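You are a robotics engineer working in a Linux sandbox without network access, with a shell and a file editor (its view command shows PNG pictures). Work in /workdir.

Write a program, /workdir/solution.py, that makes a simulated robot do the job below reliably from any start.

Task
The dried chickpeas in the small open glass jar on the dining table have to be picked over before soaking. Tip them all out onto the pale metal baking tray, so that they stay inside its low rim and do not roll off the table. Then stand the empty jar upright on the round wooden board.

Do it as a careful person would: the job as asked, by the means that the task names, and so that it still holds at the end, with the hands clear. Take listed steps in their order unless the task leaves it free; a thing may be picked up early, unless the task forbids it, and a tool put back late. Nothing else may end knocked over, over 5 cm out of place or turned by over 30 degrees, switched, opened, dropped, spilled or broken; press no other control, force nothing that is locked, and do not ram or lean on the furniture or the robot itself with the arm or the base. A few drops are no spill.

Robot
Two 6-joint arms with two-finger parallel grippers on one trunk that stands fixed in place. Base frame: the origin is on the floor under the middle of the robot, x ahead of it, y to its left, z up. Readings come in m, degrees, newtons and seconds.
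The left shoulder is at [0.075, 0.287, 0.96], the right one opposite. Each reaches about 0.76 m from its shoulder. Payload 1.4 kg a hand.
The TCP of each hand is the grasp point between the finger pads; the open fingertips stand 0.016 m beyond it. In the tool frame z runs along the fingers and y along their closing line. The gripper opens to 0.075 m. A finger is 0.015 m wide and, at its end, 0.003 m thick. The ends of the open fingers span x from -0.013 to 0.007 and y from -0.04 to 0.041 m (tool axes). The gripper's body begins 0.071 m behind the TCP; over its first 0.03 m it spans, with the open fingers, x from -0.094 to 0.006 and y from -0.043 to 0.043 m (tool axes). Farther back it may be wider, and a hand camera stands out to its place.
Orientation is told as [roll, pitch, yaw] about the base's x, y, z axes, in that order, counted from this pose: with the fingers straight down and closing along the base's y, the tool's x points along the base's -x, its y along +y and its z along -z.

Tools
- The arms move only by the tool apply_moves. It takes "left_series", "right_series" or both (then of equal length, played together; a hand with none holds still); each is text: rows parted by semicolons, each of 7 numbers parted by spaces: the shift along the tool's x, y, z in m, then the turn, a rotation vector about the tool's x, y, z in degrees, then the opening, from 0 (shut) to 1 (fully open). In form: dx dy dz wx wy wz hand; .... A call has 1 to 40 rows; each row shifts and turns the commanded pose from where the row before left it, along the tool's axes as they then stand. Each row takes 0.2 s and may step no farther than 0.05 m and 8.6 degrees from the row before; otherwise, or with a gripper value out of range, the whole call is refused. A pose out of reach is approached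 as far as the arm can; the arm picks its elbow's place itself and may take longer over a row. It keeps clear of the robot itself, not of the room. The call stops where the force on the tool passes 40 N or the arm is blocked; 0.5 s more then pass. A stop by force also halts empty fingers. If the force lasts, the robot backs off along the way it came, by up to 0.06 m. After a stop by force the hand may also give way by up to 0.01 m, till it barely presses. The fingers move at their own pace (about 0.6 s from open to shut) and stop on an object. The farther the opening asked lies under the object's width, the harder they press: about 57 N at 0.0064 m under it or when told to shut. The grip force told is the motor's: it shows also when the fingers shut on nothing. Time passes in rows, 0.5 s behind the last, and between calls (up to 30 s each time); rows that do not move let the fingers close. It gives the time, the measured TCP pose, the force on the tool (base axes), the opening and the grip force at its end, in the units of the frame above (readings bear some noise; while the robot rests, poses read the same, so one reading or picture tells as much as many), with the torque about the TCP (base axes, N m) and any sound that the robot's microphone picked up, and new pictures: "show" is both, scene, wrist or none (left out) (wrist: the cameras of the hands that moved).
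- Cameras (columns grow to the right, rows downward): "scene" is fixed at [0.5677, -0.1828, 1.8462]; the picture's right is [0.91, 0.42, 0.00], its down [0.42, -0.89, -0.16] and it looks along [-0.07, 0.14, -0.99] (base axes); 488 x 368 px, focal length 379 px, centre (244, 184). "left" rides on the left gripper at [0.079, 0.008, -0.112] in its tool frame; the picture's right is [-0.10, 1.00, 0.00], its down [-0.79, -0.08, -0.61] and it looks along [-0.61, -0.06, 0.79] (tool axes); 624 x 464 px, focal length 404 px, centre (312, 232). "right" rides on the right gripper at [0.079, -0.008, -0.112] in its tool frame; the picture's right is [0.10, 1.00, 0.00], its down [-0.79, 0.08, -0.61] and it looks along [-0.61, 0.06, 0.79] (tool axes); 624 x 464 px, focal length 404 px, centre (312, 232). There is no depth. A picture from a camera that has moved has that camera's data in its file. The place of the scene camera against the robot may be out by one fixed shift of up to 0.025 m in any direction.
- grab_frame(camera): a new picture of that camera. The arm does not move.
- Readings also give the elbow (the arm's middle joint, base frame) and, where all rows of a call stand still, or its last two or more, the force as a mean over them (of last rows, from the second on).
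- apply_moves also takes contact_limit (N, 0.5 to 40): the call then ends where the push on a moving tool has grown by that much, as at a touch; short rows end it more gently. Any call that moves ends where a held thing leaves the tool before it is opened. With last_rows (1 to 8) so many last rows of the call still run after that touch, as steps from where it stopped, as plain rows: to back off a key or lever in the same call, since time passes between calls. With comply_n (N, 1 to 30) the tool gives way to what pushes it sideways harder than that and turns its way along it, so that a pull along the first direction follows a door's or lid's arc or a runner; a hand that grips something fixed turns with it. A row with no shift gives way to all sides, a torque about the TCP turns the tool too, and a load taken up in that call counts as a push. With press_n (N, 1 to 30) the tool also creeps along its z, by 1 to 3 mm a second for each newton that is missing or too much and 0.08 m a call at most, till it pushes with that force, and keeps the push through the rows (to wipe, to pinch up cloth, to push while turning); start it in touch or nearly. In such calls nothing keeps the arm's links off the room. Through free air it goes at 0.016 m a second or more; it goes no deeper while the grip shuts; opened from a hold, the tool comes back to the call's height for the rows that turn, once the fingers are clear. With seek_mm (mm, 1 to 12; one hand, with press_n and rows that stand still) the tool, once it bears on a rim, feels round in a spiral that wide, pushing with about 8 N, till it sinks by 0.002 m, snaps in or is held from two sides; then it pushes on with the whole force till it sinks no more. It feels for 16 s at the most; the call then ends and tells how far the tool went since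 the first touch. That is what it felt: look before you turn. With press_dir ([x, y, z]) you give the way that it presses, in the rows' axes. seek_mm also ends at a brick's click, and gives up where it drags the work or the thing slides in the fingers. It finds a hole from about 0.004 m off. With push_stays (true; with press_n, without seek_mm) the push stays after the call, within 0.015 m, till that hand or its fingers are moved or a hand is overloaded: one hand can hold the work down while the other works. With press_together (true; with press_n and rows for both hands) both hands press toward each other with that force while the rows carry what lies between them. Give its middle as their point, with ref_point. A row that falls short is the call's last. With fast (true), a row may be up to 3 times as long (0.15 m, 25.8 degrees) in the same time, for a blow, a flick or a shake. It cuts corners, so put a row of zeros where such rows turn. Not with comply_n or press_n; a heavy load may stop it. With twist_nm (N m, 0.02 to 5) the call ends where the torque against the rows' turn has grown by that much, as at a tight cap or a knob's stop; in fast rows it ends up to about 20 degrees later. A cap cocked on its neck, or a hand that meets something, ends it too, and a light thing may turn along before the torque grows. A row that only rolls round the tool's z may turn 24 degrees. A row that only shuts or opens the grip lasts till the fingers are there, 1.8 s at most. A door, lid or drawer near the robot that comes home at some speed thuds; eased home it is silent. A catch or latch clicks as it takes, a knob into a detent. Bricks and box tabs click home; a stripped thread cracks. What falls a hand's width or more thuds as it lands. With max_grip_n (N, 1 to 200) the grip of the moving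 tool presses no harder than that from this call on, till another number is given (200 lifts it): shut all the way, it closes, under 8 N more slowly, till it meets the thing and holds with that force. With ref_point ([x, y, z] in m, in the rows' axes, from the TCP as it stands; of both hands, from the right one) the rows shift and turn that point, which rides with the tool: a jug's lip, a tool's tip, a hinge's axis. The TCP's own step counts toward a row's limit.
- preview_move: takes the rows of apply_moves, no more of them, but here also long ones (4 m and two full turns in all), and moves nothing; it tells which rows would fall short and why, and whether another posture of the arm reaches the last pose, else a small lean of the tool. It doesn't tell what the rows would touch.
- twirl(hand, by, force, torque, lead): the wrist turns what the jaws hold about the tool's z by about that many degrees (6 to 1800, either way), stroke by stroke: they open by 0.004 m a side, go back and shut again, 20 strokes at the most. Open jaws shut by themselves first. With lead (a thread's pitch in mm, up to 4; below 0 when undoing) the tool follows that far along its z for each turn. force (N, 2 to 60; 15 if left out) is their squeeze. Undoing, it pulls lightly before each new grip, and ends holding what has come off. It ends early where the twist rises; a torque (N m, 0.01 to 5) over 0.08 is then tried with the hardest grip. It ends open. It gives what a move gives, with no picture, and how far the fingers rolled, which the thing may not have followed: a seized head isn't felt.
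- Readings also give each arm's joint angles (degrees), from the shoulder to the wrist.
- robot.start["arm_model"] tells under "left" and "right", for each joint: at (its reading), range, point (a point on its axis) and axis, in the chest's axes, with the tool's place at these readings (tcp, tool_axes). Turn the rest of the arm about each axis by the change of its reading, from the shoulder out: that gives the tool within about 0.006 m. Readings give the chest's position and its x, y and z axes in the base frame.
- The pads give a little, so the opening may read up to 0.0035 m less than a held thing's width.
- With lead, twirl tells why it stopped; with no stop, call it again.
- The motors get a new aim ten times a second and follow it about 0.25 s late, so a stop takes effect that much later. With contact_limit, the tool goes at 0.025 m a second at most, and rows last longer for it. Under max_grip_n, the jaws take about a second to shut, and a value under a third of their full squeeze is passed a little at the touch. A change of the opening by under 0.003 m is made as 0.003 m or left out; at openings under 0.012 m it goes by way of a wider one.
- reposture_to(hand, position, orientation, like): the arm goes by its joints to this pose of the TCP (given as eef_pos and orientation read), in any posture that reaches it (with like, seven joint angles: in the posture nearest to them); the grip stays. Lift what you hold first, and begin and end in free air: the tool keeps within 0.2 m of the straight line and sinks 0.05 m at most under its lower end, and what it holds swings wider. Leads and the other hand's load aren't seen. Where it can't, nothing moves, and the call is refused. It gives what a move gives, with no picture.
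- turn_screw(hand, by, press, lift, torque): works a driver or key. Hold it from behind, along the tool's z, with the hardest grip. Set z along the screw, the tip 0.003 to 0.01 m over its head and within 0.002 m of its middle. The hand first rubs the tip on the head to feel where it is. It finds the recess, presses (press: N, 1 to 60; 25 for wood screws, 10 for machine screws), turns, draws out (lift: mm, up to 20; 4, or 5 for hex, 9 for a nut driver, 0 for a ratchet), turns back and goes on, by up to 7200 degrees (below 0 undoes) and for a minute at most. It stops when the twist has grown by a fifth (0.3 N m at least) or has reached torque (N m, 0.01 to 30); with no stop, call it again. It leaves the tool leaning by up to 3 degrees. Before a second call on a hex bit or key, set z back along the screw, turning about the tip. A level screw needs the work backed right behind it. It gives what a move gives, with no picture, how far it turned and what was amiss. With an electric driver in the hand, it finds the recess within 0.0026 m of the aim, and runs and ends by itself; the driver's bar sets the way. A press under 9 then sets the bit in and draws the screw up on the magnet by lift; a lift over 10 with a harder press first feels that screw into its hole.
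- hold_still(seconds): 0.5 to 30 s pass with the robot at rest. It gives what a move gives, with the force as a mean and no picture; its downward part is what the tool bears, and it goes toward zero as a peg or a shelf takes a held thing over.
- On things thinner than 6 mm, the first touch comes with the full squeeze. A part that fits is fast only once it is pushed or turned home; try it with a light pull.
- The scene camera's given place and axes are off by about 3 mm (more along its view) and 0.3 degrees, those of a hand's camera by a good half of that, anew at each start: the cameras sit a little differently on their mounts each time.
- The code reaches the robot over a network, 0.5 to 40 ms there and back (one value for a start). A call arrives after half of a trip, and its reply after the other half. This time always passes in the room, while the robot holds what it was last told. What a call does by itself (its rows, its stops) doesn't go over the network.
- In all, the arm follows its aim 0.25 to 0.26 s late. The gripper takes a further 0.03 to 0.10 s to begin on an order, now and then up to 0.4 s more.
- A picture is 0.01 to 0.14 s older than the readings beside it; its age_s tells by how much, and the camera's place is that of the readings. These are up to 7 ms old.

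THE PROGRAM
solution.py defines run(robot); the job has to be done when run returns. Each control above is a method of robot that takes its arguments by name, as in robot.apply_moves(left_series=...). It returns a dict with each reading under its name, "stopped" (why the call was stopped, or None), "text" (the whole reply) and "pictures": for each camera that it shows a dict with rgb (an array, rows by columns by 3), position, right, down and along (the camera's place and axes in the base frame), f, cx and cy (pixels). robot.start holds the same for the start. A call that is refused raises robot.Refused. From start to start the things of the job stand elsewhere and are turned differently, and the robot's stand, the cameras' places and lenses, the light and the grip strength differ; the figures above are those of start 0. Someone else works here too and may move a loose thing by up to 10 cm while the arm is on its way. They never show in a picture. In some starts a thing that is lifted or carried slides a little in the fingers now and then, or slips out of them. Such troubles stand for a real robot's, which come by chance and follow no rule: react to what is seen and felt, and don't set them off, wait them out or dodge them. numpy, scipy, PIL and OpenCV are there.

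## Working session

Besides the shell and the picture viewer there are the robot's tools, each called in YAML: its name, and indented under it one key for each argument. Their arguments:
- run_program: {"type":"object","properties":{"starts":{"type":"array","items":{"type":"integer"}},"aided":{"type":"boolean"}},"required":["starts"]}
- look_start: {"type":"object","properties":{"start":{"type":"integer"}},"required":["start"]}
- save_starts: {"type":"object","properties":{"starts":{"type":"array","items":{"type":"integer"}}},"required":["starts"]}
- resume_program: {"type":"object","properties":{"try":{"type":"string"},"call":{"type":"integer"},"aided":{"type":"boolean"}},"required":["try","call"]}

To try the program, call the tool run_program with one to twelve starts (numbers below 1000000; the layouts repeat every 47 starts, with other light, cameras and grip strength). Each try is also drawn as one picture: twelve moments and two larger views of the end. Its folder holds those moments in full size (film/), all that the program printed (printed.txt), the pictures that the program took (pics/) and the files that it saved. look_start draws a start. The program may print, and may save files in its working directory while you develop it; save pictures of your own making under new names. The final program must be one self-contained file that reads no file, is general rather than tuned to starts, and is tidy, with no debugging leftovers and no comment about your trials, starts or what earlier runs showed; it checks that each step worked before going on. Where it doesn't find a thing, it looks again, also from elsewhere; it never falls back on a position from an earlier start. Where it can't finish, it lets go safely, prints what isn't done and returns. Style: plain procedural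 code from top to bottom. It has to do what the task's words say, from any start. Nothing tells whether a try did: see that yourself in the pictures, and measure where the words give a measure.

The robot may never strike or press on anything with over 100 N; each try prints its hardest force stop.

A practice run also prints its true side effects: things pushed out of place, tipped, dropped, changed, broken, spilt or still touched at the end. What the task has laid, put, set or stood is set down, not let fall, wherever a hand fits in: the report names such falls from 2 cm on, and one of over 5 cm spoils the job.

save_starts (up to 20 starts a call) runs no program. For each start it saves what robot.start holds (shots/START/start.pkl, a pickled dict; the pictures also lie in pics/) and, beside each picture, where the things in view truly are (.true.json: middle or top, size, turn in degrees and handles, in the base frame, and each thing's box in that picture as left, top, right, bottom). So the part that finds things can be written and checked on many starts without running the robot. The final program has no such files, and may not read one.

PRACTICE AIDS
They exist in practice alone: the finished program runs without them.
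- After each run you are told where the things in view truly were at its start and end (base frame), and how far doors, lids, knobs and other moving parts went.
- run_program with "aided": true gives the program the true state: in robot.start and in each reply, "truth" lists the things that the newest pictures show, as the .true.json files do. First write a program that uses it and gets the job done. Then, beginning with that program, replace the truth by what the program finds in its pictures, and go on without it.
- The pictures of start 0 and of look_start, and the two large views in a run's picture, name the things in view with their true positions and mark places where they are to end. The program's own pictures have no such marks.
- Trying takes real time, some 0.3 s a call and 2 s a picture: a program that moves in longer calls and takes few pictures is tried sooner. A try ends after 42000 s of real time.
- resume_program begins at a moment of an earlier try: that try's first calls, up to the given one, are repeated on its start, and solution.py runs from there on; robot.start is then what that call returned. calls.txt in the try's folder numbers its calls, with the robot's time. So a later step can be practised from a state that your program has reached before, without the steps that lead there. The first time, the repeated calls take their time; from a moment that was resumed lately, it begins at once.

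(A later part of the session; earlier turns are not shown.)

run_program:
  starts: [0,1,3,4,5,10,13,18,20,28,41,44]
  aided: true

```text
start 0: the program ran to its end; ended at 57 s after 38 calls; force stops 0; side effects: none; picture: runs/007_start0/film.png
truly, at the start (base frame, m): jelly jar middle [0.523, -0.089, 0.8], turned -144.0 degrees; baking tray middle [0.742, -0.149, 0.764], turned 45.0 degrees; round serving board middle [0.509, 0.198, 0.763], turned 45.0 degrees
truly, at the end (base frame, m): jelly jar middle [0.661, -0.119, 0.804], turned 175.0 degrees; baking tray middle [0.742, -0.149, 0.764], turned 45.0 degrees; round serving board middle [0.509, 0.198, 0.763], turned 45.0 degrees; wicker flower vase middle [0.506, 0.583, 0.919], turned 45.0 degrees
truly, parts that move: far table leaf slides from 0 (shut) to 300 (open) mm: 0 at the start, 0 to 0 on the way, 0 at the end; near table leaf slides from 0 (shut) to 300 (open) mm: 0 at the start, 0 to 0 on the way, 0 at the end
ame right TRUE jar [0.521, -0.089, 0.8]
   ring None
Trouble: the jar is not where it was expected
[19]  t 32.0 right x1 at [ 0.5688 -0.0623  0.9405] w 0.0750 gf 0 F [-3.1, -5.1, -1.6]
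[20]  t 38.5 right x30 at [ 0.2605 -0.3355  1.1104] w 0.0750 gf 0 F [0.6, 0.5, 2.1]
[21] grab_frame scene TRUE jar [0.521, -0.089, 0.8]
    tray [ 0.7352 -0.1345] yaw 45 score 1.00
    board [0.504  0.2099] yaw 0 score 1.00
    guesses [array([ 0.512, -0.066])]
[22]  t 43.6 right x21 at [ 0.515  -0.0691  0.9326] w 0.0750 gf 0 F [-2.7, -6.5, 0.7]
[23] grab_frame right TRUE jar [0.521, -0.089, 0.8]
   ring [ 0.5284 -0.089   0.8534] axis [0.08 0.14 0.99] sup 0.89
[24]  t 45.5 right x5 at [ 0.53   -0.0879  0.8855] w 0.0750 gf 0 F [-2.9, -4.0, 1.6]
[25] grab_frame right TRUE jar [0.521, -0.089, 0.8]
   ring [ 0.5311 -0.0839  0.8501] axis [0.1  0.13 0.99] sup 0.94
[26]  t 47.2 right x4 at [ 0.5339 -0.0884  0.8459] w 0.0750 gf 0 F [-5.4, -7.8, 2.9]
[27] grab_frame right TRUE jar [0.521, -0.089, 0.8]
   ring [ 0.5347 -0.0777  0.8497] axis [0.09 0.12 0.99] sup 0.92
[28]  t 48.0 right x1 at [ 0.5363 -0.0841  0.8437] w 0.0750 gf 0 F [-3.4, -6.9, 2.5]
[29] grab_frame right TRUE jar [0.521, -0.089, 0.8]
   ring [ 0.5347 -0.0761  0.8508] axis [0.09 0.12 0.99] sup 0.94
[30]  t 49.2 right x1 at [ 0.5373 -0.0816  0.8453] w 0.0750 gf 0 F [-5.3, -8.2, 2.9]
[31] grab_frame right TRUE jar [0.521, -0.089, 0.8]
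   ring [ 0.5345 -0.0752  0.8512] axis [0.1  0.11 0.99] sup 0.96
[32]  t 50.0 right x1 at [ 0.5387 -0.0795  0.8481] w 0.0750 gf 0 F [-2.4, -4.1, 1.3]
[33] grab_frame right TRUE jar [0.521, -0.089, 0.8]
   ring [ 0.5342 -0.0754  0.8521] axis [0.09 0.11 0.99] sup 0.96
[34]  t 51.5 right x3 at [ 0.5377 -0.0803  0.8506] w 0.0553 gf 57 F [-0.4, -1.2, 2.3]
[35]  t 52.8 right x4 at [ 0.5343 -0.0815  0.8642] w 0.0553 gf 56 F [3.9, 3.6, -5.0]
[36]  t 53.5 right x1 at [ 0.537  -0.0779  0.8862] w 0.0550 gf 56 F [2.2, 3.1, -4.2]
[37] grab_frame right TRUE jar [0.52, -0.083, 0.836]
   ring [ 0.5323 -0.0739  0.89  ] axis [0.1  0.03 0.99] sup 0.96
   HELD mouth [ 0.4  0.7 -7.2] pitch 156 tilt 8 true-read [-7. -7. -9.]
   spot [ 0.672 -0.182] margin 0.117 152.5 True
[38]  t 56.9 right x8 at [ 0.6256 -0.1259  0.9192] w 0.0000 gf 44 F [-2.7, -2.3, 0.0] STOPPED stopped in row 8 (right hand): the held thing left the tool; the commanded pose is now the measured one
Trouble: the right arm was stopped: stopped in row 8 (right hand): the held thing left the tool; the commanded pose is now the measured one
cpu 3.9

start 1: the program ran to its end; ended at 92 s after 78 calls; force stops 0; side effects: none; picture: runs/007_start1/film.png
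truly, at the start (base frame, m): jelly jar middle [0.283, 0.061, 0.8], turned 63.0 degrees; baking tray middle [0.672, -0.078, 0.764], turned 45.0 degrees; round serving board middle [0.438, 0.269, 0.763], turned 45.0 degrees
truly, at the end (base frame, m): jelly jar middle [0.437, 0.256, 0.816], turned 84.0 degrees; baking tray middle [0.672, -0.078, 0.764], turned 45.0 degrees; round serving board middle [0.438, 0.269, 0.763], turned 45.0 degrees; wicker flower vase middle [0.436, 0.654, 0.919], turned 45.0 degrees
  t 68.9 left x5 at [0.3516 0.0472 0.8864] w 0.0749 gf 0 F [-4.3, 3.8, 1.4]
[55] grab_frame left TRUE jar [0.355, 0.042, 0.8]
   ring [0.3536 0.0462 0.8457] axis [ 0.03 -0.03  1.  ] sup 0.93
[56]  t 70.7 left x4 at [0.3535 0.0443 0.8472] w 0.0749 gf 0 F [-0.5, 0.3, 2.0]
[57] grab_frame left TRUE jar [0.355, 0.042, 0.8]
   ring [0.3539 0.0447 0.8466] axis [ 0.02 -0.02  1.  ] sup 0.97
[58]  t 72.1 left x3 at [0.3534 0.0449 0.8459] w 0.0551 gf 58 F [0.9, -0.5, 2.4]
[59]  t 73.5 left x4 at [0.3504 0.0474 0.8691] w 0.0551 gf 58 F [1.4, -1.1, -4.6]
[60]  t 74.2 left x1 at [0.3545 0.0445 0.8857] w 0.0551 gf 58 F [6.0, -4.7, -1.3]
[61] grab_frame left TRUE jar [0.355, 0.042, 0.839]
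   ring [0.3547 0.0429 0.8857] axis [ 0.01 -0.01  1.  ] sup 0.79
   HELD mouth [-1.2 -1.   0.1] pitch 81 tilt 1 true-read [ 1. -2. -2.]
[62]  t 77.4 left x13 at [0.4348 0.2558 0.9042] w 0.0551 gf 58 F [9.8, -0.8, -0.4]
[63] grab_frame scene TRUE jar [0.436, 0.255, 0.859]
    board [0.4341 0.2562] yaw 0 score 0.80
[64] grab_frame left TRUE jar [0.436, 0.255, 0.859]
   ring [0.4353 0.2557 0.905 ] axis [ 0.01 -0.01  1.  ] sup 0.89
   HELD mouth [-0.7 -0.1 -0.7] pitch 81 tilt 1 true-read [ 1. -1. -1.]
[65]  t 78.7 left x3 at [0.4335 0.2574 0.8853] w 0.0551 gf 57 F [1.3, 0.0, -0.5]
[66]  t 79.7 left x2 at [0.4338 0.2571 0.8819] w 0.0551 gf 58 F [0.4, -0.1, 1.3]
[67]  t 80.6 left x2 at [0.4338 0.2572 0.8768] w 0.0551 gf 58 F [0.2, -0.3, 0.6]
[68]  t 81.5 left x2 at [0.4334 0.2575 0.8728] w 0.0551 gf 58 F [1.1, -0.9, 0.1]
[69]  t 82.4 left x2 at [0.4339 0.2577 0.8667] w 0.0551 gf 58 F [-1.9, 0.1, -0.1]
[70]  t 83.4 left x2 at [0.4332 0.2577 0.8611] w 0.0551 gf 58 F [-0.9, 0.0, -0.1]
[71]  t 84.3 left x2 at [0.4336 0.2575 0.8608] w 0.0551 gf 58 F [2.1, -0.3, 3.6]
[72]  t 85.2 left x2 at [0.4336 0.2574 0.8606] w 0.0551 gf 58 F [3.5, -0.3, 6.9]
[73]  t 85.9 left x1 at [0.4335 0.2572 0.8609] w 0.0551 gf 58 F [1.8, 0.8, 3.2]
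[74]  t 87.7 left x3 at [0.4335 0.2572 0.8611] w 0.0749 gf 0 F [-0.6, 0.5, -0.5]
[75]  t 89.4 left x6 at [0.4183 0.2595 0.9363] w 0.0749 gf 0 F [-0.9, -1.2, -3.4]
[76] grab_frame left TRUE jar [0.437, 0.256, 0.816]
   ring [0.4347 0.2581 0.8617] axis [0.03 0.   1.  ] sup 0.99
[77]  t 92.3 left x11 at [0.258  0.3343 1.1059] w 0.0749 gf 0 F [-0.8, -1.3, -4.8]
[78] grab_frame scene TRUE jar [0.437, 0.256, 0.816]
    tray [ 0.6639 -0.0878] yaw 45 score 1.00
    board [0.4338 0.2557] yaw 0 score 1.00
Done: the chickpeas lie on the tray and the empty jar stands on the board.
cpu 4.6

start 3: the program ran to its end; ended at 95 s after 87 calls; force stops 0; side effects: none; picture: runs/007_start3/film.png
truly, at the start (base frame, m): jelly jar middle [0.368, 0.033, 0.8], turned 111.0 degrees; baking tray middle [0.707, -0.113, 0.764], turned 45.0 degrees; round serving board middle [0.474, 0.233, 0.763], turned 45.0 degrees
truly, at the end (base frame, m): jelly jar middle [0.468, 0.226, 0.816], turned 148.0 degrees; baking tray middle [0.707, -0.113, 0.764], turned 45.0 degrees; round serving board middle [0.474, 0.233, 0.763], turned 45.0 degrees; wicker flower vase middle [0.471, 0.618, 0.919], turned 45.0 degrees
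[63]  t 73.9 left x1 at [0.3428 0.0149 0.847 ] w 0.0749 gf 0 F [-2.1, 1.0, 0.6]
[64] grab_frame left TRUE jar [0.352, 0.031, 0.8]
   ring [0.3439 0.0153 0.8487] axis [-0.04  0.07  1.  ] sup 0.93
[65]  t 74.8 left x1 at [0.3439 0.0139 0.8472] w 0.0749 gf 0 F [0.9, -0.2, 1.5]
[66] grab_frame left TRUE jar [0.352, 0.031, 0.8]
   ring [0.3446 0.0157 0.8491] axis [-0.04  0.07  1.  ] sup 0.93
[67]  t 75.6 left x1 at [0.3447 0.0148 0.8471] w 0.0749 gf 0 F [-2.9, 0.7, 0.3]
[68]  t 76.9 left x3 at [0.3447 0.0147 0.8493] w 0.0551 gf 54 F [0.6, -0.6, 1.5]
[69]  t 78.2 left x4 at [0.3425 0.017  0.8747] w 0.0551 gf 55 F [0.3, -0.7, -4.1]
[70]  t 78.9 left x1 at [0.3441 0.0162 0.8883] w 0.0551 gf 54 F [0.6, -0.6, -3.9]
[71] grab_frame left TRUE jar [0.35, 0.03, 0.839]
   ring [0.3407 0.015  0.8898] axis [-0.06  0.04  1.  ] sup 0.81
   HELD mouth [ 1.3 -3.2 -1.8] pitch 81 tilt 4 true-read [ 7. 17. -6.]
[72]  t 82.2 left x13 at [0.4664 0.2194 0.905 ] w 0.0551 gf 55 F [-7.8, 0.9, -3.4]
[73] grab_frame scene TRUE jar [0.466, 0.224, 0.856]
    board [0.4637 0.2159] yaw 0 score 0.82
[74] grab_frame left TRUE jar [0.467, 0.224, 0.857]
   ring [0.4644 0.2176 0.9063] axis [-0.08  0.01  1.  ] sup 0.85
   HELD mouth [ 1.2 -2.1 -1.6] pitch 81 tilt 5 true-read [-1.  7. -4.]
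[75]  t 83.4 left x3 at [0.4696 0.2211 0.883 ] w 0.0551 gf 54 F [3.2, -1.0, 1.2]
[76]  t 84.3 left x2 at [0.4677 0.2211 0.8766] w 0.0551 gf 54 F [0.9, -1.5, 0.8]
[77]  t 85.2 left x2 at [0.469  0.2207 0.8727] w 0.0551 gf 55 F [-0.3, 0.5, 1.0]
[78]  t 86.1 left x2 at [0.4678 0.2208 0.867 ] w 0.0551 gf 55 F [-0.6, 0.2, -0.1]
[79]  t 87.0 left x2 at [0.4683 0.2209 0.8646] w 0.0551 gf 54 F [-0.4, -0.5, 2.2]
[80]  t 87.9 left x2 at [0.4684 0.2209 0.8643] w 0.0551 gf 54 F [2.0, -1.0, 6.1]
[81]  t 88.9 left x2 at [0.4687 0.2214 0.8641] w 0.0551 gf 54 F [3.3, 0.0, 7.6]
[82]  t 89.6 left x1 at [0.4686 0.2213 0.8645] w 0.0551 gf 55 F [0.7, 0.0, 3.4]
[83]  t 90.9 left x3 at [0.4704 0.221  0.8637] w 0.0749 gf 0 F [0.9, -0.1, 2.8]
[84]  t 92.6 left x6 at [0.4469 0.226  0.9386] w 0.0749 gf 0 F [4.5, -0.3, -1.2]
[85] grab_frame left TRUE jar [0.468, 0.226, 0.816]
   ring [0.4733 0.218  0.8678] axis [-0.06  0.04  1.  ] sup 1.00
[86]  t 95.4 left x11 at [0.26   0.3316 1.1108] w 0.0749 gf 0 F [0.3, -1.0, -1.5]
[87] grab_frame scene TRUE jar [0.468, 0.226, 0.816]
    tray [ 0.6958 -0.1284] yaw 45 score 1.00
    board [0.4636 0.2171] yaw 0 score 0.98
Done: the chickpeas lie on the tray and the empty jar stands on the board.
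cpu 4.9

start 4: the program ran to its end; ended at 20 s after 16 calls; force stops 0; side effects: none; picture: runs/007_start4/film.png
truly, at the start (base frame, m): jelly jar middle [0.371, -0.035, 0.8], turned -27.0 degrees; baking tray middle [0.672, -0.149, 0.764], turned 45.0 degrees; round serving board middle [0.438, 0.198, 0.763], turned 45.0 degrees
truly, at the end (base frame, m): jelly jar middle [0.481, -0.092, 0.8], turned -34.0 degrees; baking tray middle [0.672, -0.149, 0.764], turned 45.0 degrees; round serving board middle [0.438, 0.198, 0.763], turned 45.0 degrees; wicker flower vase middle [0.436, 0.583, 0.919], turned 45.0 degrees
[1]  t 2.8 right x11 at [ 0.2558 -0.3343  1.1097] w 0.0750 gf 0 F [1.8, 2.5, 3.8]
[2]  t 5.5 left x11 at [0.2572 0.3347 1.1101] w 0.0750 gf 0 F [-0.1, -1.6, -1.4]
[3] grab_frame scene TRUE jar [0.371, -0.035, 0.8]
    tray [ 0.6626 -0.1509] yaw 45 score 0.95
    board [0.4341 0.1936] yaw 0 score 1.00
    guesses [array([ 0.364, -0.038]), array([ 0.168, -0.462])]
[4]  t 9.9 right x18 at [ 0.3619 -0.036   0.9311] w 0.0750 gf 0 F [-7.9, 0.9, 1.4]
[5] grab_frame right TRUE jar [0.371, -0.035, 0.8]
   ring [ 0.371  -0.0372  0.8473] axis [0.08 0.02 1.  ] sup 0.75
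[6]  t 11.8 right x5 at [ 0.3681 -0.0337  0.8756] w 0.0750 gf 0 F [-1.6, -0.5, 0.8]
[7] grab_frame right TRUE jar [0.371, -0.035, 0.8]
   ring [ 0.3751 -0.0381  0.8483] axis [ 0.09 -0.04  1.  ] sup 1.00
[8]  t 13.3 right x3 at [ 0.3728 -0.0337  0.8469] w 0.0750 gf 0 F [-4.5, 1.3, 2.4]
[9] grab_frame right TRUE jar [0.371, -0.035, 0.8]
   ring [ 0.3777 -0.0389  0.8488] axis [ 0.05 -0.01  1.  ] sup 0.79
[10]  t 14.2 right x1 at [ 0.3782 -0.0359  0.8458] w 0.0750 gf 0 F [-1.1, 0.0, 1.4]
[11] grab_frame right TRUE jar [0.371, -0.035, 0.8]
   ring [ 0.3779 -0.039   0.8495] axis [0.06 0.01 1.  ] sup 0.78
[12]  t 15.6 right x3 at [ 0.3784 -0.035   0.8521] w 0.0530 gf 58 F [-0.4, -0.8, 2.7]
[13]  t 16.9 right x4 at [ 0.3763 -0.0369  0.8709] w 0.0530 gf 58 F [4.4, 0.3, -3.4]
[14]  t 17.7 right x1 at [ 0.3746 -0.0376  0.8813] w 0.0530 gf 58 F [-3.4, 0.3, -3.3]
[15] grab_frame right TRUE jar [0.369, -0.038, 0.828]
   ring [ 0.376  -0.0396  0.8798] axis [0.07 0.07 1.  ] sup 0.69
   HELD mouth [-2.4  0.5 -1.6] pitch 156 tilt 5 true-read [-4.  5. -7.]
   spot [ 0.656 -0.15 ] margin 0.130 152.5 True
[16]  t 20.5 right x11 at [ 0.5206 -0.1076  0.9202] w 0.0000 gf 30 F [0.5, -0.2, 0.3] STOPPED stopped in row 7 (right hand): the held thing left the tool; the commanded pose is now the measured one
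Trouble: the right arm was stopped: stopped in row 7 (right hand): the held thing left the tool; the commanded pose is now the measured one
cpu 1.7

start 5: the program ran to its end; ended at 101 s after 81 calls; force stops 0; side effects: none; picture: runs/007_start5/film.png
truly, at the start (base frame, m): jelly jar middle [0.359, 0.034, 0.8], turned -176.0 degrees; baking tray middle [0.707, -0.113, 0.764], turned 45.0 degrees; round serving board middle [0.474, 0.233, 0.763], turned 45.0 degrees; far table leaf middle [0.378, 0.435, 0.72], slid to 0.0 (shut 0.0, open 0.3)
truly, at the end (base frame, m): jelly jar middle [0.482, 0.246, 0.816], turned -123.0 degrees; baking tray middle [0.707, -0.113, 0.764], turned 45.0 degrees; round serving board middle [0.474, 0.233, 0.763], turned 45.0 degrees; wicker flower vase middle [0.471, 0.618, 0.919], turned 45.0 degrees
truly, parts that move: far table leaf slides from 0 (shut) to 300 (open) mm: 0 at the start, 0 to 0 on the way, 0 at the end
, -3.6]
[58] grab_frame left TRUE jar [0.416, -0.011, 0.8]
   ring [ 0.4154 -0.0228  0.8515] axis [-0.02  0.02  1.  ] sup 0.94
[59]  t 78.7 left x5 at [ 0.4121 -0.0207  0.8907] w 0.0749 gf 0 F [-0.5, 0.3, 1.3]
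[60] grab_frame left TRUE jar [0.416, -0.011, 0.8]
   ring [ 0.4142 -0.0223  0.8502] axis [-0.01  0.02  1.  ] sup 0.90
[61]  t 80.4 left x4 at [ 0.4158 -0.0225  0.8482] w 0.0749 gf 0 F [-3.7, 3.5, 1.0]
[62] grab_frame left TRUE jar [0.416, -0.011, 0.8]
   ring [ 0.4139 -0.0208  0.8493] axis [-0.02  0.03  1.  ] sup 0.92
[63]  t 82.2 left x3 at [ 0.4168 -0.0241  0.8486] w 0.0544 gf 59 F [0.0, 0.6, 1.6]
[64]  t 83.6 left x4 at [ 0.4124 -0.0204  0.8743] w 0.0544 gf 58 F [-2.5, 2.7, -1.4]
[65]  t 84.3 left x1 at [ 0.4143 -0.0212  0.8835] w 0.0544 gf 58 F [-1.3, 0.8, -3.6]
[66] grab_frame left TRUE jar [0.414, -0.009, 0.834]
   ring [ 0.4127 -0.0191  0.8843] axis [-0.01  0.01  1.  ] sup 0.76
   HELD mouth [ 2.4  0.4 -1.2] pitch 80 tilt 1 true-read [ 1. 11. -5.]
[67]  t 87.6 left x13 at [0.4852 0.2422 0.8939] w 0.0540 gf 55 F [10.3, -0.9, 0.1]
[68] grab_frame scene TRUE jar [0.479, 0.246, 0.846]
    board [0.4825 0.2432] yaw 0 score 0.87
[69] grab_frame left TRUE jar [0.479, 0.246, 0.846]
   ring [0.4808 0.2439 0.8954] axis [-0.01 -0.    1.  ] sup 0.83
   HELD mouth [ 4.2  1.1 -2.3] pitch 80 tilt 1 true-read [-2.  2. -4.]
[70]  t 88.9 left x3 at [0.4844 0.2438 0.8787] w 0.0540 gf 55 F [4.9, -1.9, -1.2]
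[71]  t 89.9 left x2 at [0.4854 0.2435 0.8763] w 0.0540 gf 55 F [3.7, -0.7, -1.0]
[72]  t 90.8 left x2 at [0.4856 0.244  0.8732] w 0.0540 gf 55 F [3.7, -0.9, -0.1]
[73]  t 91.8 left x2 at [0.4862 0.244  0.8704] w 0.0540 gf 55 F [4.6, -0.9, 0.8]
[74]  t 92.7 left x2 at [0.4859 0.2442 0.866 ] w 0.0540 gf 55 F [1.7, -0.4, 0.2]
[75]  t 93.7 left x2 at [0.4862 0.2438 0.8639] w 0.0540 gf 55 F [5.2, -0.8, 2.0]
[76]  t 94.4 left x1 at [0.4861 0.2438 0.8641] w 0.0540 gf 55 F [1.0, -0.3, -1.3]
[77]  t 95.7 left x3 at [0.4861 0.2437 0.8642] w 0.0749 gf 0 F [0.6, -0.3, -0.9]
[78]  t 97.7 left x7 at [0.4658 0.2461 0.9485] w 0.0749 gf 0 F [-1.4, 0.8, -2.4]
[79] grab_frame left TRUE jar [0.482, 0.246, 0.816]
   ring [0.488  0.2435 0.8656] axis [-0.03  0.01  1.  ] sup 1.00
[80]  t 101.0 left x13 at [0.2591 0.3357 1.1071] w 0.0749 gf 0 F [0.6, -1.8, -3.4]
[81] grab_frame scene TRUE jar [0.482, 0.246, 0.816]
    tray [ 0.7153 -0.1005] yaw 45 score 1.00
    board [0.4821 0.2436] yaw 0 score 1.00
Done: the chickpeas lie on the tray and the empty jar stands on the board.
cpu 5.4

start 10: the program ran to its end; ended at 18 s after 12 calls; force stops 0; side effects: none; picture: runs/007_start10/film.png
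truly, at the start (base frame, m): jelly jar middle [0.484, -0.07, 0.8], turned -56.0 degrees; baking tray middle [0.778, -0.113, 0.764], turned 45.0 degrees; round serving board middle [0.441, 0.183, 0.763], turned -132.0 degrees
truly, at the end (base frame, m): jelly jar middle [0.482, -0.072, 0.8], turned -53.0 degrees; baking tray middle [0.778, -0.113, 0.764], turned 45.0 degrees; round serving board middle [0.441, 0.183, 0.763], turned -132.0 degrees; wicker flower vase middle [0.542, 0.618, 0.919], turned 45.0 degrees
truly, parts that move: far table leaf slides from 0 (shut) to 300 (open) mm: 0 at the start, 0 to 0 on the way, 0 at the end
[1]  t 2.3 right x9 at [ 0.2563 -0.3324  1.1109] w 0.0751 gf 0 F [0.8, -1.7, 1.6]
[2]  t 5.1 left x11 at [0.2556 0.3344 1.1102] w 0.0751 gf 0 F [0.4, -1.8, -0.3]
[3] grab_frame scene TRUE jar [0.484, -0.07, 0.8]
    tray [ 0.7745 -0.1049] yaw 45 score 1.00
    board [0.4406 0.1895] yaw 0 score 1.00
    guesses [array([ 0.48 , -0.058])]
[4]  t 10.2 right x22 at [ 0.4813 -0.0618  0.9314] w 0.0751 gf 0 F [-3.8, -7.8, 0.3]
[5] grab_frame right TRUE jar [0.484, -0.07, 0.8]
   ring [ 0.4776 -0.0637  0.849 ] axis [-0.02 -0.07  1.  ] sup 0.94
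[6]  t 12.1 right x5 at [ 0.4812 -0.0622  0.8835] w 0.0751 gf 0 F [-2.1, -3.1, 2.8]
[7] grab_frame right TRUE jar [0.484, -0.07, 0.8]
   ring [ 0.4764 -0.0664  0.8486] axis [-0.03 -0.08  1.  ] sup 0.94
[8]  t 13.6 right x3 at [ 0.4793 -0.0679  0.8448] w 0.0751 gf 0 F [0.3, 0.0, 1.2]
[9] grab_frame right TRUE jar [0.484, -0.07, 0.8]
   ring [ 0.4757 -0.0687  0.8492] axis [-0.02 -0.09  1.  ] sup 0.96
[10]  t 15.0 right x3 at [ 0.4797 -0.0683  0.8443] w 0.0551 gf 60 F [-0.2, 1.4, 1.6]
[11]  t 16.4 right x4 at [ 0.4758 -0.074   0.8633] w 0.0551 gf 60 F [2.3, 5.9, -3.9]
[12]  t 17.5 right x1 at [ 0.4786 -0.0711  0.8888] w 0.0000 gf 46 F [-0.9, 0.4, -0.7] STOPPED stopped in row 1 (right hand): the held thing left the tool; the commanded pose is now the measured one
Trouble: the right arm was stopped: stopped in row 1 (right hand): the held thing left the tool; the commanded pose is now the measured one
cpu 1.0

start 13: the program ran to its end; ended at 91 s after 72 calls; force stops 0; side effects: none; picture: runs/007_start13/film.png
truly, at the start (base frame, m): jelly jar middle [0.389, 0.133, 0.8], turned -86.0 degrees; baking tray middle [0.57, -0.23, 0.764], turned 0.0 degrees; round serving board middle [0.65, 0.18, 0.763], turned 0.0 degrees
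truly, at the end (base frame, m): jelly jar middle [0.511, 0.02, 0.8], turned -116.0 degrees; baking tray middle [0.57, -0.23, 0.764], turned 0.0 degrees; round serving board middle [0.65, 0.18, 0.763], turned 0.0 degrees
truly, parts that move: far table leaf slides from 0 (shut) to 300 (open) mm: 0 at the start, 0 to 0 on the way, 0 at the end; near table leaf slides from 0 (shut) to 300 (open) mm: 0 at the start, 0 to 0 on the way, 0 at the end
2.1]
[52]  t 67.5 right x17 at [ 0.2599 -0.3338  1.1124] w 0.0749 gf 0 F [0.8, 2.2, 2.5]
[53] grab_frame scene TRUE jar [0.423, -0.006, 0.8]
    tray [ 0.5616 -0.242 ] yaw 0 score 1.00
    board [0.6417 0.1669] yaw 0 score 1.00
    carry 8.4 ('left', 50.0)
[54]  t 70.9 left x13 at [0.38   0.0264 0.9156] w 0.0749 gf 0 F [-2.0, 1.9, 1.0]
[55] grab_frame left TRUE jar [0.423, -0.006, 0.8]
   ring [ 0.4251 -0.0188  0.863 ] axis [-0.08 -0.01  1.  ] sup 0.64
[56]  t 72.8 left x5 at [ 0.4076 -0.003   0.8819] w 0.0749 gf 0 F [-2.1, 3.9, 1.1]
[57] grab_frame left TRUE jar [0.511, 0.02, 0.8]
   ring None
[58]  t 74.4 left x3 at [ 0.4273 -0.0206  0.8615] w 0.0749 gf 0 F [-4.8, 3.4, 0.5]
[59] grab_frame left TRUE jar [0.511, 0.02, 0.8]
   ring None
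[60]  t 76.1 left x3 at [ 0.4289 -0.0216  0.8622] w 0.0000 gf 41 F [-0.8, 2.3, 0.4]
[61]  t 77.8 left x3 at [ 0.4288 -0.0219  0.8623] w 0.0749 gf 0 F [-0.3, 1.3, 0.6]
[62]  t 79.8 left x7 at [0.3843 0.0133 0.9265] w 0.0749 gf 0 F [3.4, -3.0, 0.2]
Trouble: the fingers missed the jar's neck
[63]  t 83.1 left x14 at [0.2574 0.335  1.1064] w 0.0749 gf 0 F [1.1, -1.7, -0.6]
[64] grab_frame scene TRUE jar [0.511, 0.02, 0.8]
    tray [ 0.5616 -0.242 ] yaw 0 score 1.00
    board [0.6417 0.1671] yaw 0 score 1.00
    carry 8.4 ('left', 50.0)
[65]  t 86.4 left x13 at [0.384  0.0186 0.9171] w 0.0749 gf 0 F [-0.7, 0.8, 1.5]
[66] grab_frame left TRUE jar [0.511, 0.02, 0.8]
   ring None
Trouble: the jar is not where it was expected
[67]  t 90.1 left x14 at [0.2588 0.3335 1.1082] w 0.0749 gf 0 F [-0.5, -1.7, -2.7]
[68] grab_frame scene TRUE jar [0.511, 0.02, 0.8]
    tray [ 0.5615 -0.242 ] yaw 0 score 1.00
    board [0.6418 0.1671] yaw 0 score 1.00
    guesses []
Trouble: the jar is not to be seen
[69] grab_frame scene TRUE jar [0.511, 0.02, 0.8]
    tray [ 0.5615 -0.242 ] yaw 0 score 1.00
    board [0.6416 0.1669] yaw 0 score 1.00
    guesses []
Trouble: the jar is not to be seen
[70] grab_frame scene TRUE jar [0.511, 0.02, 0.8]
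    tray [ 0.5616 -0.242 ] yaw 0 score 1.00
    board [0.6418 0.167 ] yaw 0 score 1.00
    guesses []
Trouble: the jar is not to be seen
[71] grab_frame scene TRUE jar [0.511, 0.02, 0.8]
    tray [ 0.5616 -0.242 ] yaw 0 score 1.00
    board [0.6418 0.1671] yaw 0 score 1.00
    guesses []
Trouble: the jar is not to be seen
[72] grab_frame scene TRUE jar [0.511, 0.02, 0.8]
    tray [ 0.5617 -0.242 ] yaw 0 score 1.00
    board [0.6418 0.167 ] yaw 0 score 1.00
    guesses []
Trouble: the jar is not to be seen
cpu 5.7

start 18: the program ran to its end; ended at 125 s after 103 calls; force stops 0; side effects: none; picture: runs/007_start18/film.png
truly, at the start (base frame, m): jelly jar middle [0.554, 0.089, 0.8], turned -146.0 degrees; baking tray middle [0.707, -0.042, 0.764], turned 45.0 degrees; round serving board middle [0.474, 0.304, 0.763], turned 45.0 degrees
truly, at the end (base frame, m): jelly jar middle [0.418, 0.091, 0.8], turned -136.0 degrees; baking tray middle [0.707, -0.042, 0.764], turned 45.0 degrees; round serving board middle [0.474, 0.304, 0.763], turned 45.0 degrees; wicker flower vase middle [0.471, 0.689, 0.919], turned 45.0 degrees
truly, parts that move: near table leaf slides from 0 (shut) to 300 (open) mm: 0 at the start, 0 to 0 on the way, 0 at the end

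[80]  t 102.4 left x17 at [0.4681 0.0667 0.9318] w 0.0750 gf 0 F [-3.1, 3.0, -1.3]
[81] grab_frame left TRUE jar [0.49, 0.056, 0.8]
   ring [0.4869 0.059  0.8425] axis [0.05 0.01 1.  ] sup 0.90
[82]  t 104.3 left x5 at [0.4778 0.061  0.8792] w 0.0750 gf 0 F [3.4, -2.9, 2.6]
[83] grab_frame left TRUE jar [0.418, 0.091, 0.8]
   ring None
[84]  t 105.8 left x3 at [0.4869 0.0585 0.8386] w 0.0750 gf 0 F [-0.5, -0.5, 1.5]
[85] grab_frame left TRUE jar [0.418, 0.091, 0.8]
   ring None
[86]  t 106.7 left x1 at [0.4869 0.0586 0.8387] w 0.0750 gf 0 F [-4.6, 2.2, -0.6]
[87] grab_frame left TRUE jar [0.418, 0.091, 0.8]
   ring None
[88]  t 107.5 left x1 at [0.487  0.0587 0.8387] w 0.0750 gf 0 F [-4.4, 0.5, 1.1]
[89] grab_frame left TRUE jar [0.418, 0.091, 0.8]
   ring None
[90]  t 108.4 left x1 at [0.4883 0.0574 0.8409] w 0.0750 gf 0 F [-9.6, 5.2, -0.4]
[91] grab_frame left TRUE jar [0.418, 0.091, 0.8]
   ring None
[92]  t 110.1 left x3 at [0.4897 0.0581 0.8415] w 0.0000 gf 45 F [-2.3, 0.3, 0.4]
[93]  t 111.6 left x3 at [0.4897 0.0583 0.8399] w 0.0750 gf 0 F [1.6, -2.6, 1.2]
[94]  t 113.3 left x6 at [0.464  0.0753 0.9162] w 0.0750 gf 0 F [-1.9, 0.5, -2.5]
Trouble: the fingers missed the jar's neck
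[95]  t 116.7 left x14 at [0.2585 0.335  1.1066] w 0.0750 gf 0 F [1.3, -3.4, 1.3]
[96] grab_frame scene TRUE jar [0.418, 0.091, 0.8]
    tray [ 0.6954 -0.0428] yaw 45 score 1.00
    board [0.4647 0.3019] yaw 0 score 1.00
    carry 10.2 ('left', 70.0)
[97]  t 120.6 left x16 at [0.4618 0.0786 0.9292] w 0.0750 gf 0 F [-2.8, 1.5, 0.1]
[98] grab_frame left TRUE jar [0.418, 0.091, 0.8]
   ring None
Trouble: the jar is not where it was expected
[99]  t 124.1 left x13 at [0.2592 0.336  1.1086] w 0.0750 gf 0 F [-1.1, -2.1, -3.3]
[100] grab_frame scene TRUE jar [0.418, 0.091, 0.8]
    tray [ 0.6954 -0.0426] yaw 45 score 1.00
    board [0.4649 0.3019] yaw 0 score 1.00
    guesses []
Trouble: the jar is not to be seen
[101] grab_frame scene TRUE jar [0.418, 0.091, 0.8]
    tray [ 0.6954 -0.0427] yaw 45 score 1.00
    board [0.4649 0.302 ] yaw 0 score 1.00
    guesses []
Trouble: the jar is not to be seen
[102] grab_frame scene TRUE jar [0.418, 0.091, 0.8]
    tray [ 0.6954 -0.0427] yaw 45 score 1.00
    board [0.4647 0.3021] yaw 0 score 1.00
    guesses []
Trouble: the jar is not to be seen
[103] grab_frame scene TRUE jar [0.418, 0.091, 0.8]
    tray [ 0.6954 -0.0427] yaw 45 score 1.00
    board [0.4649 0.302 ] yaw 0 score 1.00
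    guesses []
Trouble: the jar is not to be seen
cpu 7.2

start 20: the program ran to its end; ended at 122 s after 103 calls; force stops 0; side effects: none; picture: runs/007_start20/film.png
truly, at the start (base frame, m): jelly jar middle [0.229, -0.196, 0.8], turned -144.0 degrees; baking tray middle [0.37, -0.58, 0.764], turned 0.0 degrees; round serving board middle [0.45, -0.17, 0.763], turned 0.0 degrees
truly, at the end (base frame, m): jelly jar middle [0.447, -0.192, 0.816], turned -79.0 degrees; baking tray middle [0.37, -0.58, 0.764], turned 0.0 degrees; round serving board middle [0.45, -0.17, 0.763], turned 0.0 degrees
11 -0.3673  0.8835] w 0.0749 gf 0 F [0.4, 0.8, 3.3]
[81] grab_frame right TRUE jar [0.29, -0.368, 0.8]
   ring [ 0.2913 -0.3722  0.8484] axis [-0.02  0.03  1.  ] sup 0.88
[82]  t 101.3 right x3 at [ 0.2918 -0.373   0.8493] w 0.0749 gf 0 F [-0.8, 1.1, 2.5]
[83] grab_frame right TRUE jar [0.29, -0.368, 0.8]
   ring [ 0.2889 -0.3713  0.8485] axis [-0.03  0.02  1.  ] sup 0.90
[84]  t 102.8 right x3 at [ 0.2915 -0.3731  0.8489] w 0.0550 gf 57 F [0.4, 0.4, 1.5]
[85]  t 104.2 right x4 at [ 0.284  -0.3698  0.8783] w 0.0550 gf 57 F [-0.4, 0.3, -3.6]
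[86]  t 104.9 right x1 at [ 0.2885 -0.3722  0.8871] w 0.0550 gf 57 F [-0.9, 1.4, -3.8]
[87] grab_frame right TRUE jar [0.289, -0.366, 0.838]
   ring [ 0.2882 -0.369   0.8872] axis [-0.03  0.03  1.  ] sup 0.85
   HELD mouth [ 2.9  1.4 -0.7] pitch 81 tilt 2 true-read [-1.  4. -4.]
[88]  t 108.4 right x14 at [ 0.4498 -0.1917  0.9053] w 0.0550 gf 57 F [-9.6, -3.0, -2.7]
[89] grab_frame scene TRUE jar [0.447, -0.197, 0.856]
    board [ 0.4438 -0.1877] yaw 0 score 0.76
[90] grab_frame right TRUE jar [0.447, -0.197, 0.856]
   ring [ 0.4476 -0.1913  0.9039] axis [-0.06 -0.02  1.  ] sup 0.88
   HELD mouth [2.3 1.  0.9] pitch 81 tilt 4 true-read [-3. -7. -3.]
[91]  t 109.7 right x3 at [ 0.4501 -0.1873  0.8823] w 0.0550 gf 57 F [-0.8, 0.3, 0.5]
[92]  t 110.7 right x2 at [ 0.4507 -0.187   0.8777] w 0.0550 gf 56 F [0.3, 0.2, 0.7]
[93]  t 111.6 right x2 at [ 0.45   -0.1875  0.8722] w 0.0550 gf 56 F [-2.1, -1.6, -0.2]
[94]  t 112.5 right x2 at [ 0.4501 -0.1871  0.8677] w 0.0550 gf 57 F [0.3, 0.4, 0.9]
[95]  t 113.5 right x2 at [ 0.4503 -0.1872  0.8651] w 0.0550 gf 58 F [1.4, -1.4, 2.6]
[96]  t 114.4 right x2 at [ 0.4503 -0.1872  0.8647] w 0.0550 gf 57 F [4.0, 0.9, 5.2]
[97]  t 115.4 right x2 at [ 0.4503 -0.1873  0.8644] w 0.0550 gf 57 F [5.2, 0.6, 10.8]
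[98]  t 116.1 right x1 at [ 0.4504 -0.187   0.865 ] w 0.0550 gf 57 F [3.1, 0.1, 4.3]
[99]  t 117.5 right x3 at [ 0.4508 -0.1864  0.8615] w 0.0749 gf 0 F [1.1, 0.0, 1.3]
[100]  t 119.4 right x7 at [ 0.4305 -0.1922  0.937 ] w 0.0749 gf 0 F [0.1, -0.3, -1.7]
[101] grab_frame right TRUE jar [0.447, -0.192, 0.816]
   ring [ 0.4514 -0.1841  0.8648] axis [-0.06  0.    1.  ] sup 0.99
[102]  t 122.3 right x11 at [ 0.2569 -0.3332  1.1065] w 0.0749 gf 0 F [-1.5, 2.2, -4.6]
[103] grab_frame scene TRUE jar [0.447, -0.192, 0.816]
    tray [ 0.3659 -0.5943] yaw 0 score 0.84
    board [ 0.4444 -0.1875] yaw 0 score 1.00
Done: the chickpeas lie on the tray and the empty jar stands on the board.
cpu 5.7

start 28: the program ran to its end; ended at 119 s after 98 calls; force stops 0; side effects: none; picture: runs/007_start28/film.png
truly, at the start (base frame, m): jelly jar middle [0.575, -0.032, 0.8], turned -47.0 degrees; baking tray middle [0.742, -0.149, 0.764], turned 45.0 degrees; round serving board middle [0.509, 0.198, 0.763], turned 45.0 degrees; far table leaf middle [0.414, 0.399, 0.72], slid to 0.0 (shut 0.0, open 0.3)
truly, at the end (base frame, m): jelly jar middle [0.519, 0.189, 0.816], turned -31.0 degrees; baking tray middle [0.742, -0.149, 0.764], turned 45.0 degrees; round serving board middle [0.509, 0.198, 0.763], turned 45.0 degrees; wicker flower vase middle [0.506, 0.583, 0.919], turned 45.0 degrees
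truly, parts that move: far table leaf slides from 0 (shut) to 300 (open) mm: 0 at the start, 0 to 0 on the way, 0 at the end; near table leaf slides from 0 (shut) to 300 (open) mm: 0 at the start, 0 to 0 on the way, 0 at the end
.9]
[75] grab_frame left TRUE jar [0.597, -0.038, 0.8]
   ring [ 0.5956 -0.0437  0.8581] axis [-0.03  0.05  1.  ] sup 0.71
[76]  t 98.5 left x3 at [ 0.5974 -0.0462  0.8556] w 0.0751 gf 0 F [-5.2, 2.7, 0.1]
[77] grab_frame left TRUE jar [0.597, -0.038, 0.8]
   ring [ 0.5987 -0.042   0.8552] axis [0.03 0.   1.  ] sup 0.81
[78]  t 99.3 left x1 at [ 0.5995 -0.0456  0.8521] w 0.0751 gf 0 F [-14.0, 7.9, -0.9]
[79] grab_frame left TRUE jar [0.597, -0.038, 0.8]
   ring [ 0.6036 -0.044   0.8531] axis [ 0.04 -0.03  1.  ] sup 0.75
[80]  t 100.2 left x1 at [ 0.6053 -0.0463  0.8507] w 0.0751 gf 0 F [-11.5, 6.6, -0.7]
[81] grab_frame left TRUE jar [0.597, -0.038, 0.8]
   ring [ 0.6019 -0.0433  0.8534] axis [ 0.05 -0.03  1.  ] sup 0.81
[82]  t 101.6 left x3 at [ 0.6064 -0.047   0.8499] w 0.0540 gf 60 F [-4.8, 3.7, 0.4]
[83]  t 102.9 left x4 at [ 0.5992 -0.0415  0.875 ] w 0.0540 gf 60 F [-10.4, 6.9, -2.7]
[84]  t 103.6 left x1 at [ 0.6026 -0.0439  0.882 ] w 0.0540 gf 60 F [-12.5, 7.1, -2.6]
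[85] grab_frame left TRUE jar [0.59, -0.033, 0.831]
   ring [ 0.5969 -0.0394  0.8881] axis [ 0.04 -0.01  1.  ] sup 0.56
   HELD mouth [ 1.3  0.5 -9.4] pitch 46 tilt 3 true-read [ -5.   6. -12.]
[86]  t 108.2 left x20 at [0.5275 0.1854 0.8876] w 0.0540 gf 60 F [4.9, -1.4, -0.8]
[87] grab_frame scene TRUE jar [0.516, 0.188, 0.84]
    board [0.5198 0.1893] yaw 0 score 0.90
[88] grab_frame left TRUE jar [0.516, 0.188, 0.84]
   ring None
   HELD mouth [ 1.3  0.5 -9.4] pitch 46 tilt 3 true-read [-2.  1. -9.]
[89]  t 109.5 left x3 at [0.5256 0.1866 0.8755] w 0.0540 gf 60 F [7.0, -2.3, -1.3]
[90]  t 110.4 left x2 at [0.5265 0.186  0.874 ] w 0.0540 gf 60 F [4.1, -0.8, -0.8]
[91]  t 111.3 left x2 at [0.5269 0.186  0.8728] w 0.0540 gf 60 F [0.5, -0.3, 2.6]
[92]  t 112.2 left x2 at [0.5278 0.1868 0.87  ] w 0.0540 gf 60 F [-0.1, -0.5, 2.4]
[93]  t 112.9 left x1 at [0.5275 0.1871 0.8702] w 0.0540 gf 60 F [-0.6, -0.3, -1.4]
[94]  t 114.3 left x3 at [0.5283 0.1867 0.8709] w 0.0751 gf 0 F [0.1, -0.4, -0.6]
[95]  t 116.2 left x7 at [0.4752 0.2006 0.9409] w 0.0751 gf 0 F [4.2, -1.8, 1.0]
[96] grab_frame left TRUE jar [0.519, 0.189, 0.816]
   ring [0.5207 0.1859 0.8745] axis [-0.04  0.03  1.  ] sup 0.74
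[97]  t 118.8 left x10 at [0.2582 0.335  1.1078] w 0.0751 gf 0 F [1.1, -2.0, -1.5]
[98] grab_frame scene TRUE jar [0.519, 0.189, 0.816]
    tray [ 0.7539 -0.1542] yaw 45 score 0.81
    board [0.519  0.1891] yaw 0 score 1.00
Done: the chickpeas lie on the tray and the empty jar stands on the board.
cpu 7.1

start 41: the program ran to its end; ended at 93 s after 75 calls; force stops 0; side effects: none; picture: runs/007_start41/film.png
truly, at the start (base frame, m): jelly jar middle [0.404, 0.154, 0.8], turned 33.0 degrees; baking tray middle [0.57, -0.23, 0.764], turned 0.0 degrees; round serving board middle [0.65, 0.18, 0.763], turned 0.0 degrees
truly, at the end (base frame, m): jelly jar middle [0.65, 0.168, 0.816], turned 36.0 degrees; baking tray middle [0.57, -0.23, 0.764], turned 0.0 degrees; round serving board middle [0.65, 0.18, 0.763], turned 0.0 degrees
truly, parts that move: far table leaf slides from 0 (shut) to 300 (open) mm: 0 at the start, 0 to 0 on the way, 0 at the end; near table leaf slides from 0 (shut) to 300 (open) mm: 0 at the start, 0 to 0 on the way, 0 at the end
2598 -0.336   1.1109] w 0.0750 gf 0 F [2.0, 1.8, 2.4]
[52] grab_frame scene TRUE jar [0.444, 0.038, 0.8]
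    tray [ 0.5737 -0.2412] yaw 0 score 0.72
    board [0.6529 0.1674] yaw 0 score 1.00
    carry 8.4 ('left', 50.0)
[53]  t 71.7 left x12 at [0.4091 0.0618 0.916 ] w 0.0750 gf 0 F [-2.6, 2.6, 1.7]
[54] grab_frame left TRUE jar [0.444, 0.038, 0.8]
   ring [0.4444 0.0219 0.8614] axis [-0.06  0.05  1.  ] sup 0.65
[55]  t 73.4 left x4 at [0.4251 0.0358 0.8813] w 0.0750 gf 0 F [-1.0, 1.6, -0.4]
[56] grab_frame left TRUE jar [0.444, 0.038, 0.8]
   ring [0.4435 0.0222 0.8607] axis [-0.06  0.07  1.  ] sup 0.58
[57]  t 75.0 left x3 at [0.4449 0.0206 0.8575] w 0.0750 gf 0 F [-3.2, 3.3, 1.1]
[58] grab_frame left TRUE jar [0.444, 0.038, 0.8]
   ring [0.4423 0.0241 0.8593] axis [-0.06  0.06  1.  ] sup 0.61
[59]  t 76.4 left x3 at [0.4466 0.0202 0.8579] w 0.0529 gf 56 F [-3.4, 2.4, 0.5]
[60]  t 77.8 left x4 at [0.4407 0.0248 0.8777] w 0.0529 gf 56 F [-0.3, 1.4, -3.7]
[61]  t 78.5 left x1 at [0.4432 0.0228 0.8938] w 0.0529 gf 56 F [0.0, -0.1, -5.0]
[62] grab_frame left TRUE jar [0.438, 0.037, 0.835]
   ring None
   HELD mouth [ 0.2  0.  -3.8] pitch 50 tilt 4 true-read [ -5.  15. -17.]
[63]  t 81.7 left x13 at [0.6553 0.1637 0.9102] w 0.0529 gf 56 F [-11.2, 2.3, -3.2]
[64] grab_frame scene TRUE jar [0.646, 0.166, 0.852]
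    board [0.6532 0.1664] yaw 0 score 0.83
[65] grab_frame left TRUE jar [0.646, 0.166, 0.852]
   ring None
   HELD mouth [ 0.2  0.  -3.8] pitch 50 tilt 6 true-read [-11.   3. -16.]
[66]  t 83.0 left x3 at [0.6556 0.1664 0.877 ] w 0.0529 gf 56 F [-6.5, 0.2, -0.6]
[67]  t 83.9 left x2 at [0.6577 0.1664 0.8779] w 0.0529 gf 56 F [-0.5, -0.4, 0.0]
[68]  t 84.8 left x2 at [0.6584 0.166  0.8733] w 0.0529 gf 56 F [0.1, -0.7, 0.6]
[69]  t 85.8 left x2 at [0.6606 0.1657 0.8732] w 0.0529 gf 56 F [4.9, -1.8, 2.7]
[70]  t 86.5 left x1 at [0.6603 0.1659 0.8733] w 0.0529 gf 56 F [-5.2, 1.5, 0.6]
[71]  t 87.8 left x3 at [0.6618 0.1657 0.8736] w 0.0750 gf 0 F [3.2, -1.5, 1.3]
[72]  t 89.8 left x7 at [0.6034 0.1801 0.9328] w 0.0750 gf 0 F [10.7, -3.5, 0.8]
[73] grab_frame left TRUE jar [0.65, 0.168, 0.816]
   ring [0.6547 0.1623 0.8803] axis [-0.06  0.02  1.  ] sup 0.62
[74]  t 93.1 left x13 at [0.2581 0.3344 1.1059] w 0.0750 gf 0 F [-0.1, -1.8, -4.2]
[75] grab_frame scene TRUE jar [0.65, 0.168, 0.816]
    tray [ 0.5737 -0.2412] yaw 0 score 0.72
    board [0.6529 0.1674] yaw 0 score 1.00
Done: the chickpeas lie on the tray and the empty jar stands on the board.
cpu 4.4

start 44: the program ran to its end; ended at 102 s after 86 calls; force stops 0; side effects: none; picture: runs/007_start44/film.png
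truly, at the start (base frame, m): jelly jar middle [0.213, -0.229, 0.8], turned 20.0 degrees; baking tray middle [0.37, -0.53, 0.764], turned 0.0 degrees; round serving board middle [0.45, -0.12, 0.763], turned 0.0 degrees; wicker flower vase middle [0.72, 0.154, 0.919], turned 0.0 degrees
truly, at the end (base frame, m): jelly jar middle [0.277, -0.317, 0.8], turned 25.0 degrees; baking tray middle [0.37, -0.53, 0.764], turned 0.0 degrees; round serving board middle [0.45, -0.12, 0.763], turned 0.0 degrees
   ring [ 0.2876 -0.3035  0.8731] axis [ 0.03 -0.12  0.99] sup 0.82
   HELD mouth [ 0.   0.9 -3.7] pitch 155 tilt 7 true-read [ 2. -5. -0.]
[65]  t 77.9 right x3 at [ 0.2866 -0.3131  0.8623] w 0.0536 gf 51 F [-0.9, -1.3, 0.0]
[66]  t 78.8 right x2 at [ 0.2869 -0.3132  0.8599] w 0.0536 gf 51 F [0.2, -0.1, 0.2]
[67]  t 79.8 right x2 at [ 0.2869 -0.3135  0.8551] w 0.0536 gf 51 F [-0.7, -0.7, 0.3]
[68]  t 80.7 right x2 at [ 0.2868 -0.3128  0.8496] w 0.0536 gf 51 F [-0.5, -1.5, -1.2]
[69]  t 81.7 right x2 at [ 0.287  -0.3133  0.8452] w 0.0536 gf 51 F [-0.9, -0.3, 0.9]
[70]  t 82.6 right x2 at [ 0.2873 -0.313   0.8437] w 0.0536 gf 51 F [-1.2, -1.6, 2.6]
[71]  t 83.5 right x2 at [ 0.2885 -0.3136  0.8442] w 0.0536 gf 50 F [-1.2, -0.6, 6.2]
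[72]  t 84.4 right x1 at [ 0.2886 -0.3137  0.8446] w 0.0536 gf 51 F [0.1, 1.1, -1.2]
[73]  t 85.7 right x3 at [ 0.2885 -0.3131  0.8445] w 0.0747 gf 0 F [-1.7, -0.9, 1.2]
[74]  t 87.4 right x6 at [ 0.2886 -0.314   0.9297] w 0.0747 gf 0 F [0.9, -0.1, -1.8]
[75] grab_frame right TRUE jar [0.287, -0.316, 0.8]
   ring [ 0.2818 -0.3155  0.8449] axis [ 0.05 -0.01  1.  ] sup 0.93
[76]  t 88.5 right x2 at [ 0.2899 -0.3135  0.9526] w 0.0747 gf 0 F [0.4, 0.0, -2.2]
[77]  t 93.5 right x22 at [ 0.2556 -0.3342  1.1114] w 0.0747 gf 0 F [0.8, 1.7, 4.3]
[78] grab_frame scene TRUE jar [0.287, -0.316, 0.8]
    tray [ 0.3569 -0.5353] yaw -0 score 0.98
    board [ 0.4371 -0.1279] yaw 0 score 1.00
    carry 10.0 ('right', 80.0)
[79]  t 96.2 right x10 at [ 0.2767 -0.3003  0.94  ] w 0.0747 gf 0 F [0.2, -0.4, 1.9]
[80] grab_frame right TRUE jar [0.287, -0.316, 0.8]
   ring [ 0.2871 -0.3138  0.8448] axis [ 0.05 -0.02  1.  ] sup 0.82
[81]  t 98.1 right x5 at [ 0.2816 -0.3088  0.8781] w 0.0747 gf 0 F [0.9, 0.1, 2.2]
[82] grab_frame right TRUE jar [0.287, -0.316, 0.8]
   ring [ 0.2882 -0.3157  0.8446] axis [ 0.04 -0.02  1.  ] sup 0.89
[83]  t 99.7 right x3 at [ 0.2877 -0.3175  0.8469] w 0.0747 gf 0 F [0.6, 0.8, 1.8]
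[84] grab_frame right TRUE jar [0.287, -0.316, 0.8]
   ring [ 0.2887 -0.3167  0.8446] axis [ 0.03 -0.02  1.  ] sup 0.94
[85]  t 101.1 right x3 at [ 0.287  -0.3171  0.8457] w 0.0552 gf 54 F [1.0, 0.1, 2.1]
[86]  t 102.4 right x4 at [ 0.286  -0.3175  0.878 ] w 0.0130 gf 0 F [2.3, -0.2, -1.7] STOPPED stopped in row 4 (right hand): the held thing left the tool; the commanded pose is now the measured one
Trouble: the right arm was stopped: stopped in row 4 (right hand): the held thing left the tool; the commanded pose is now the measured one
cpu 5.3
```

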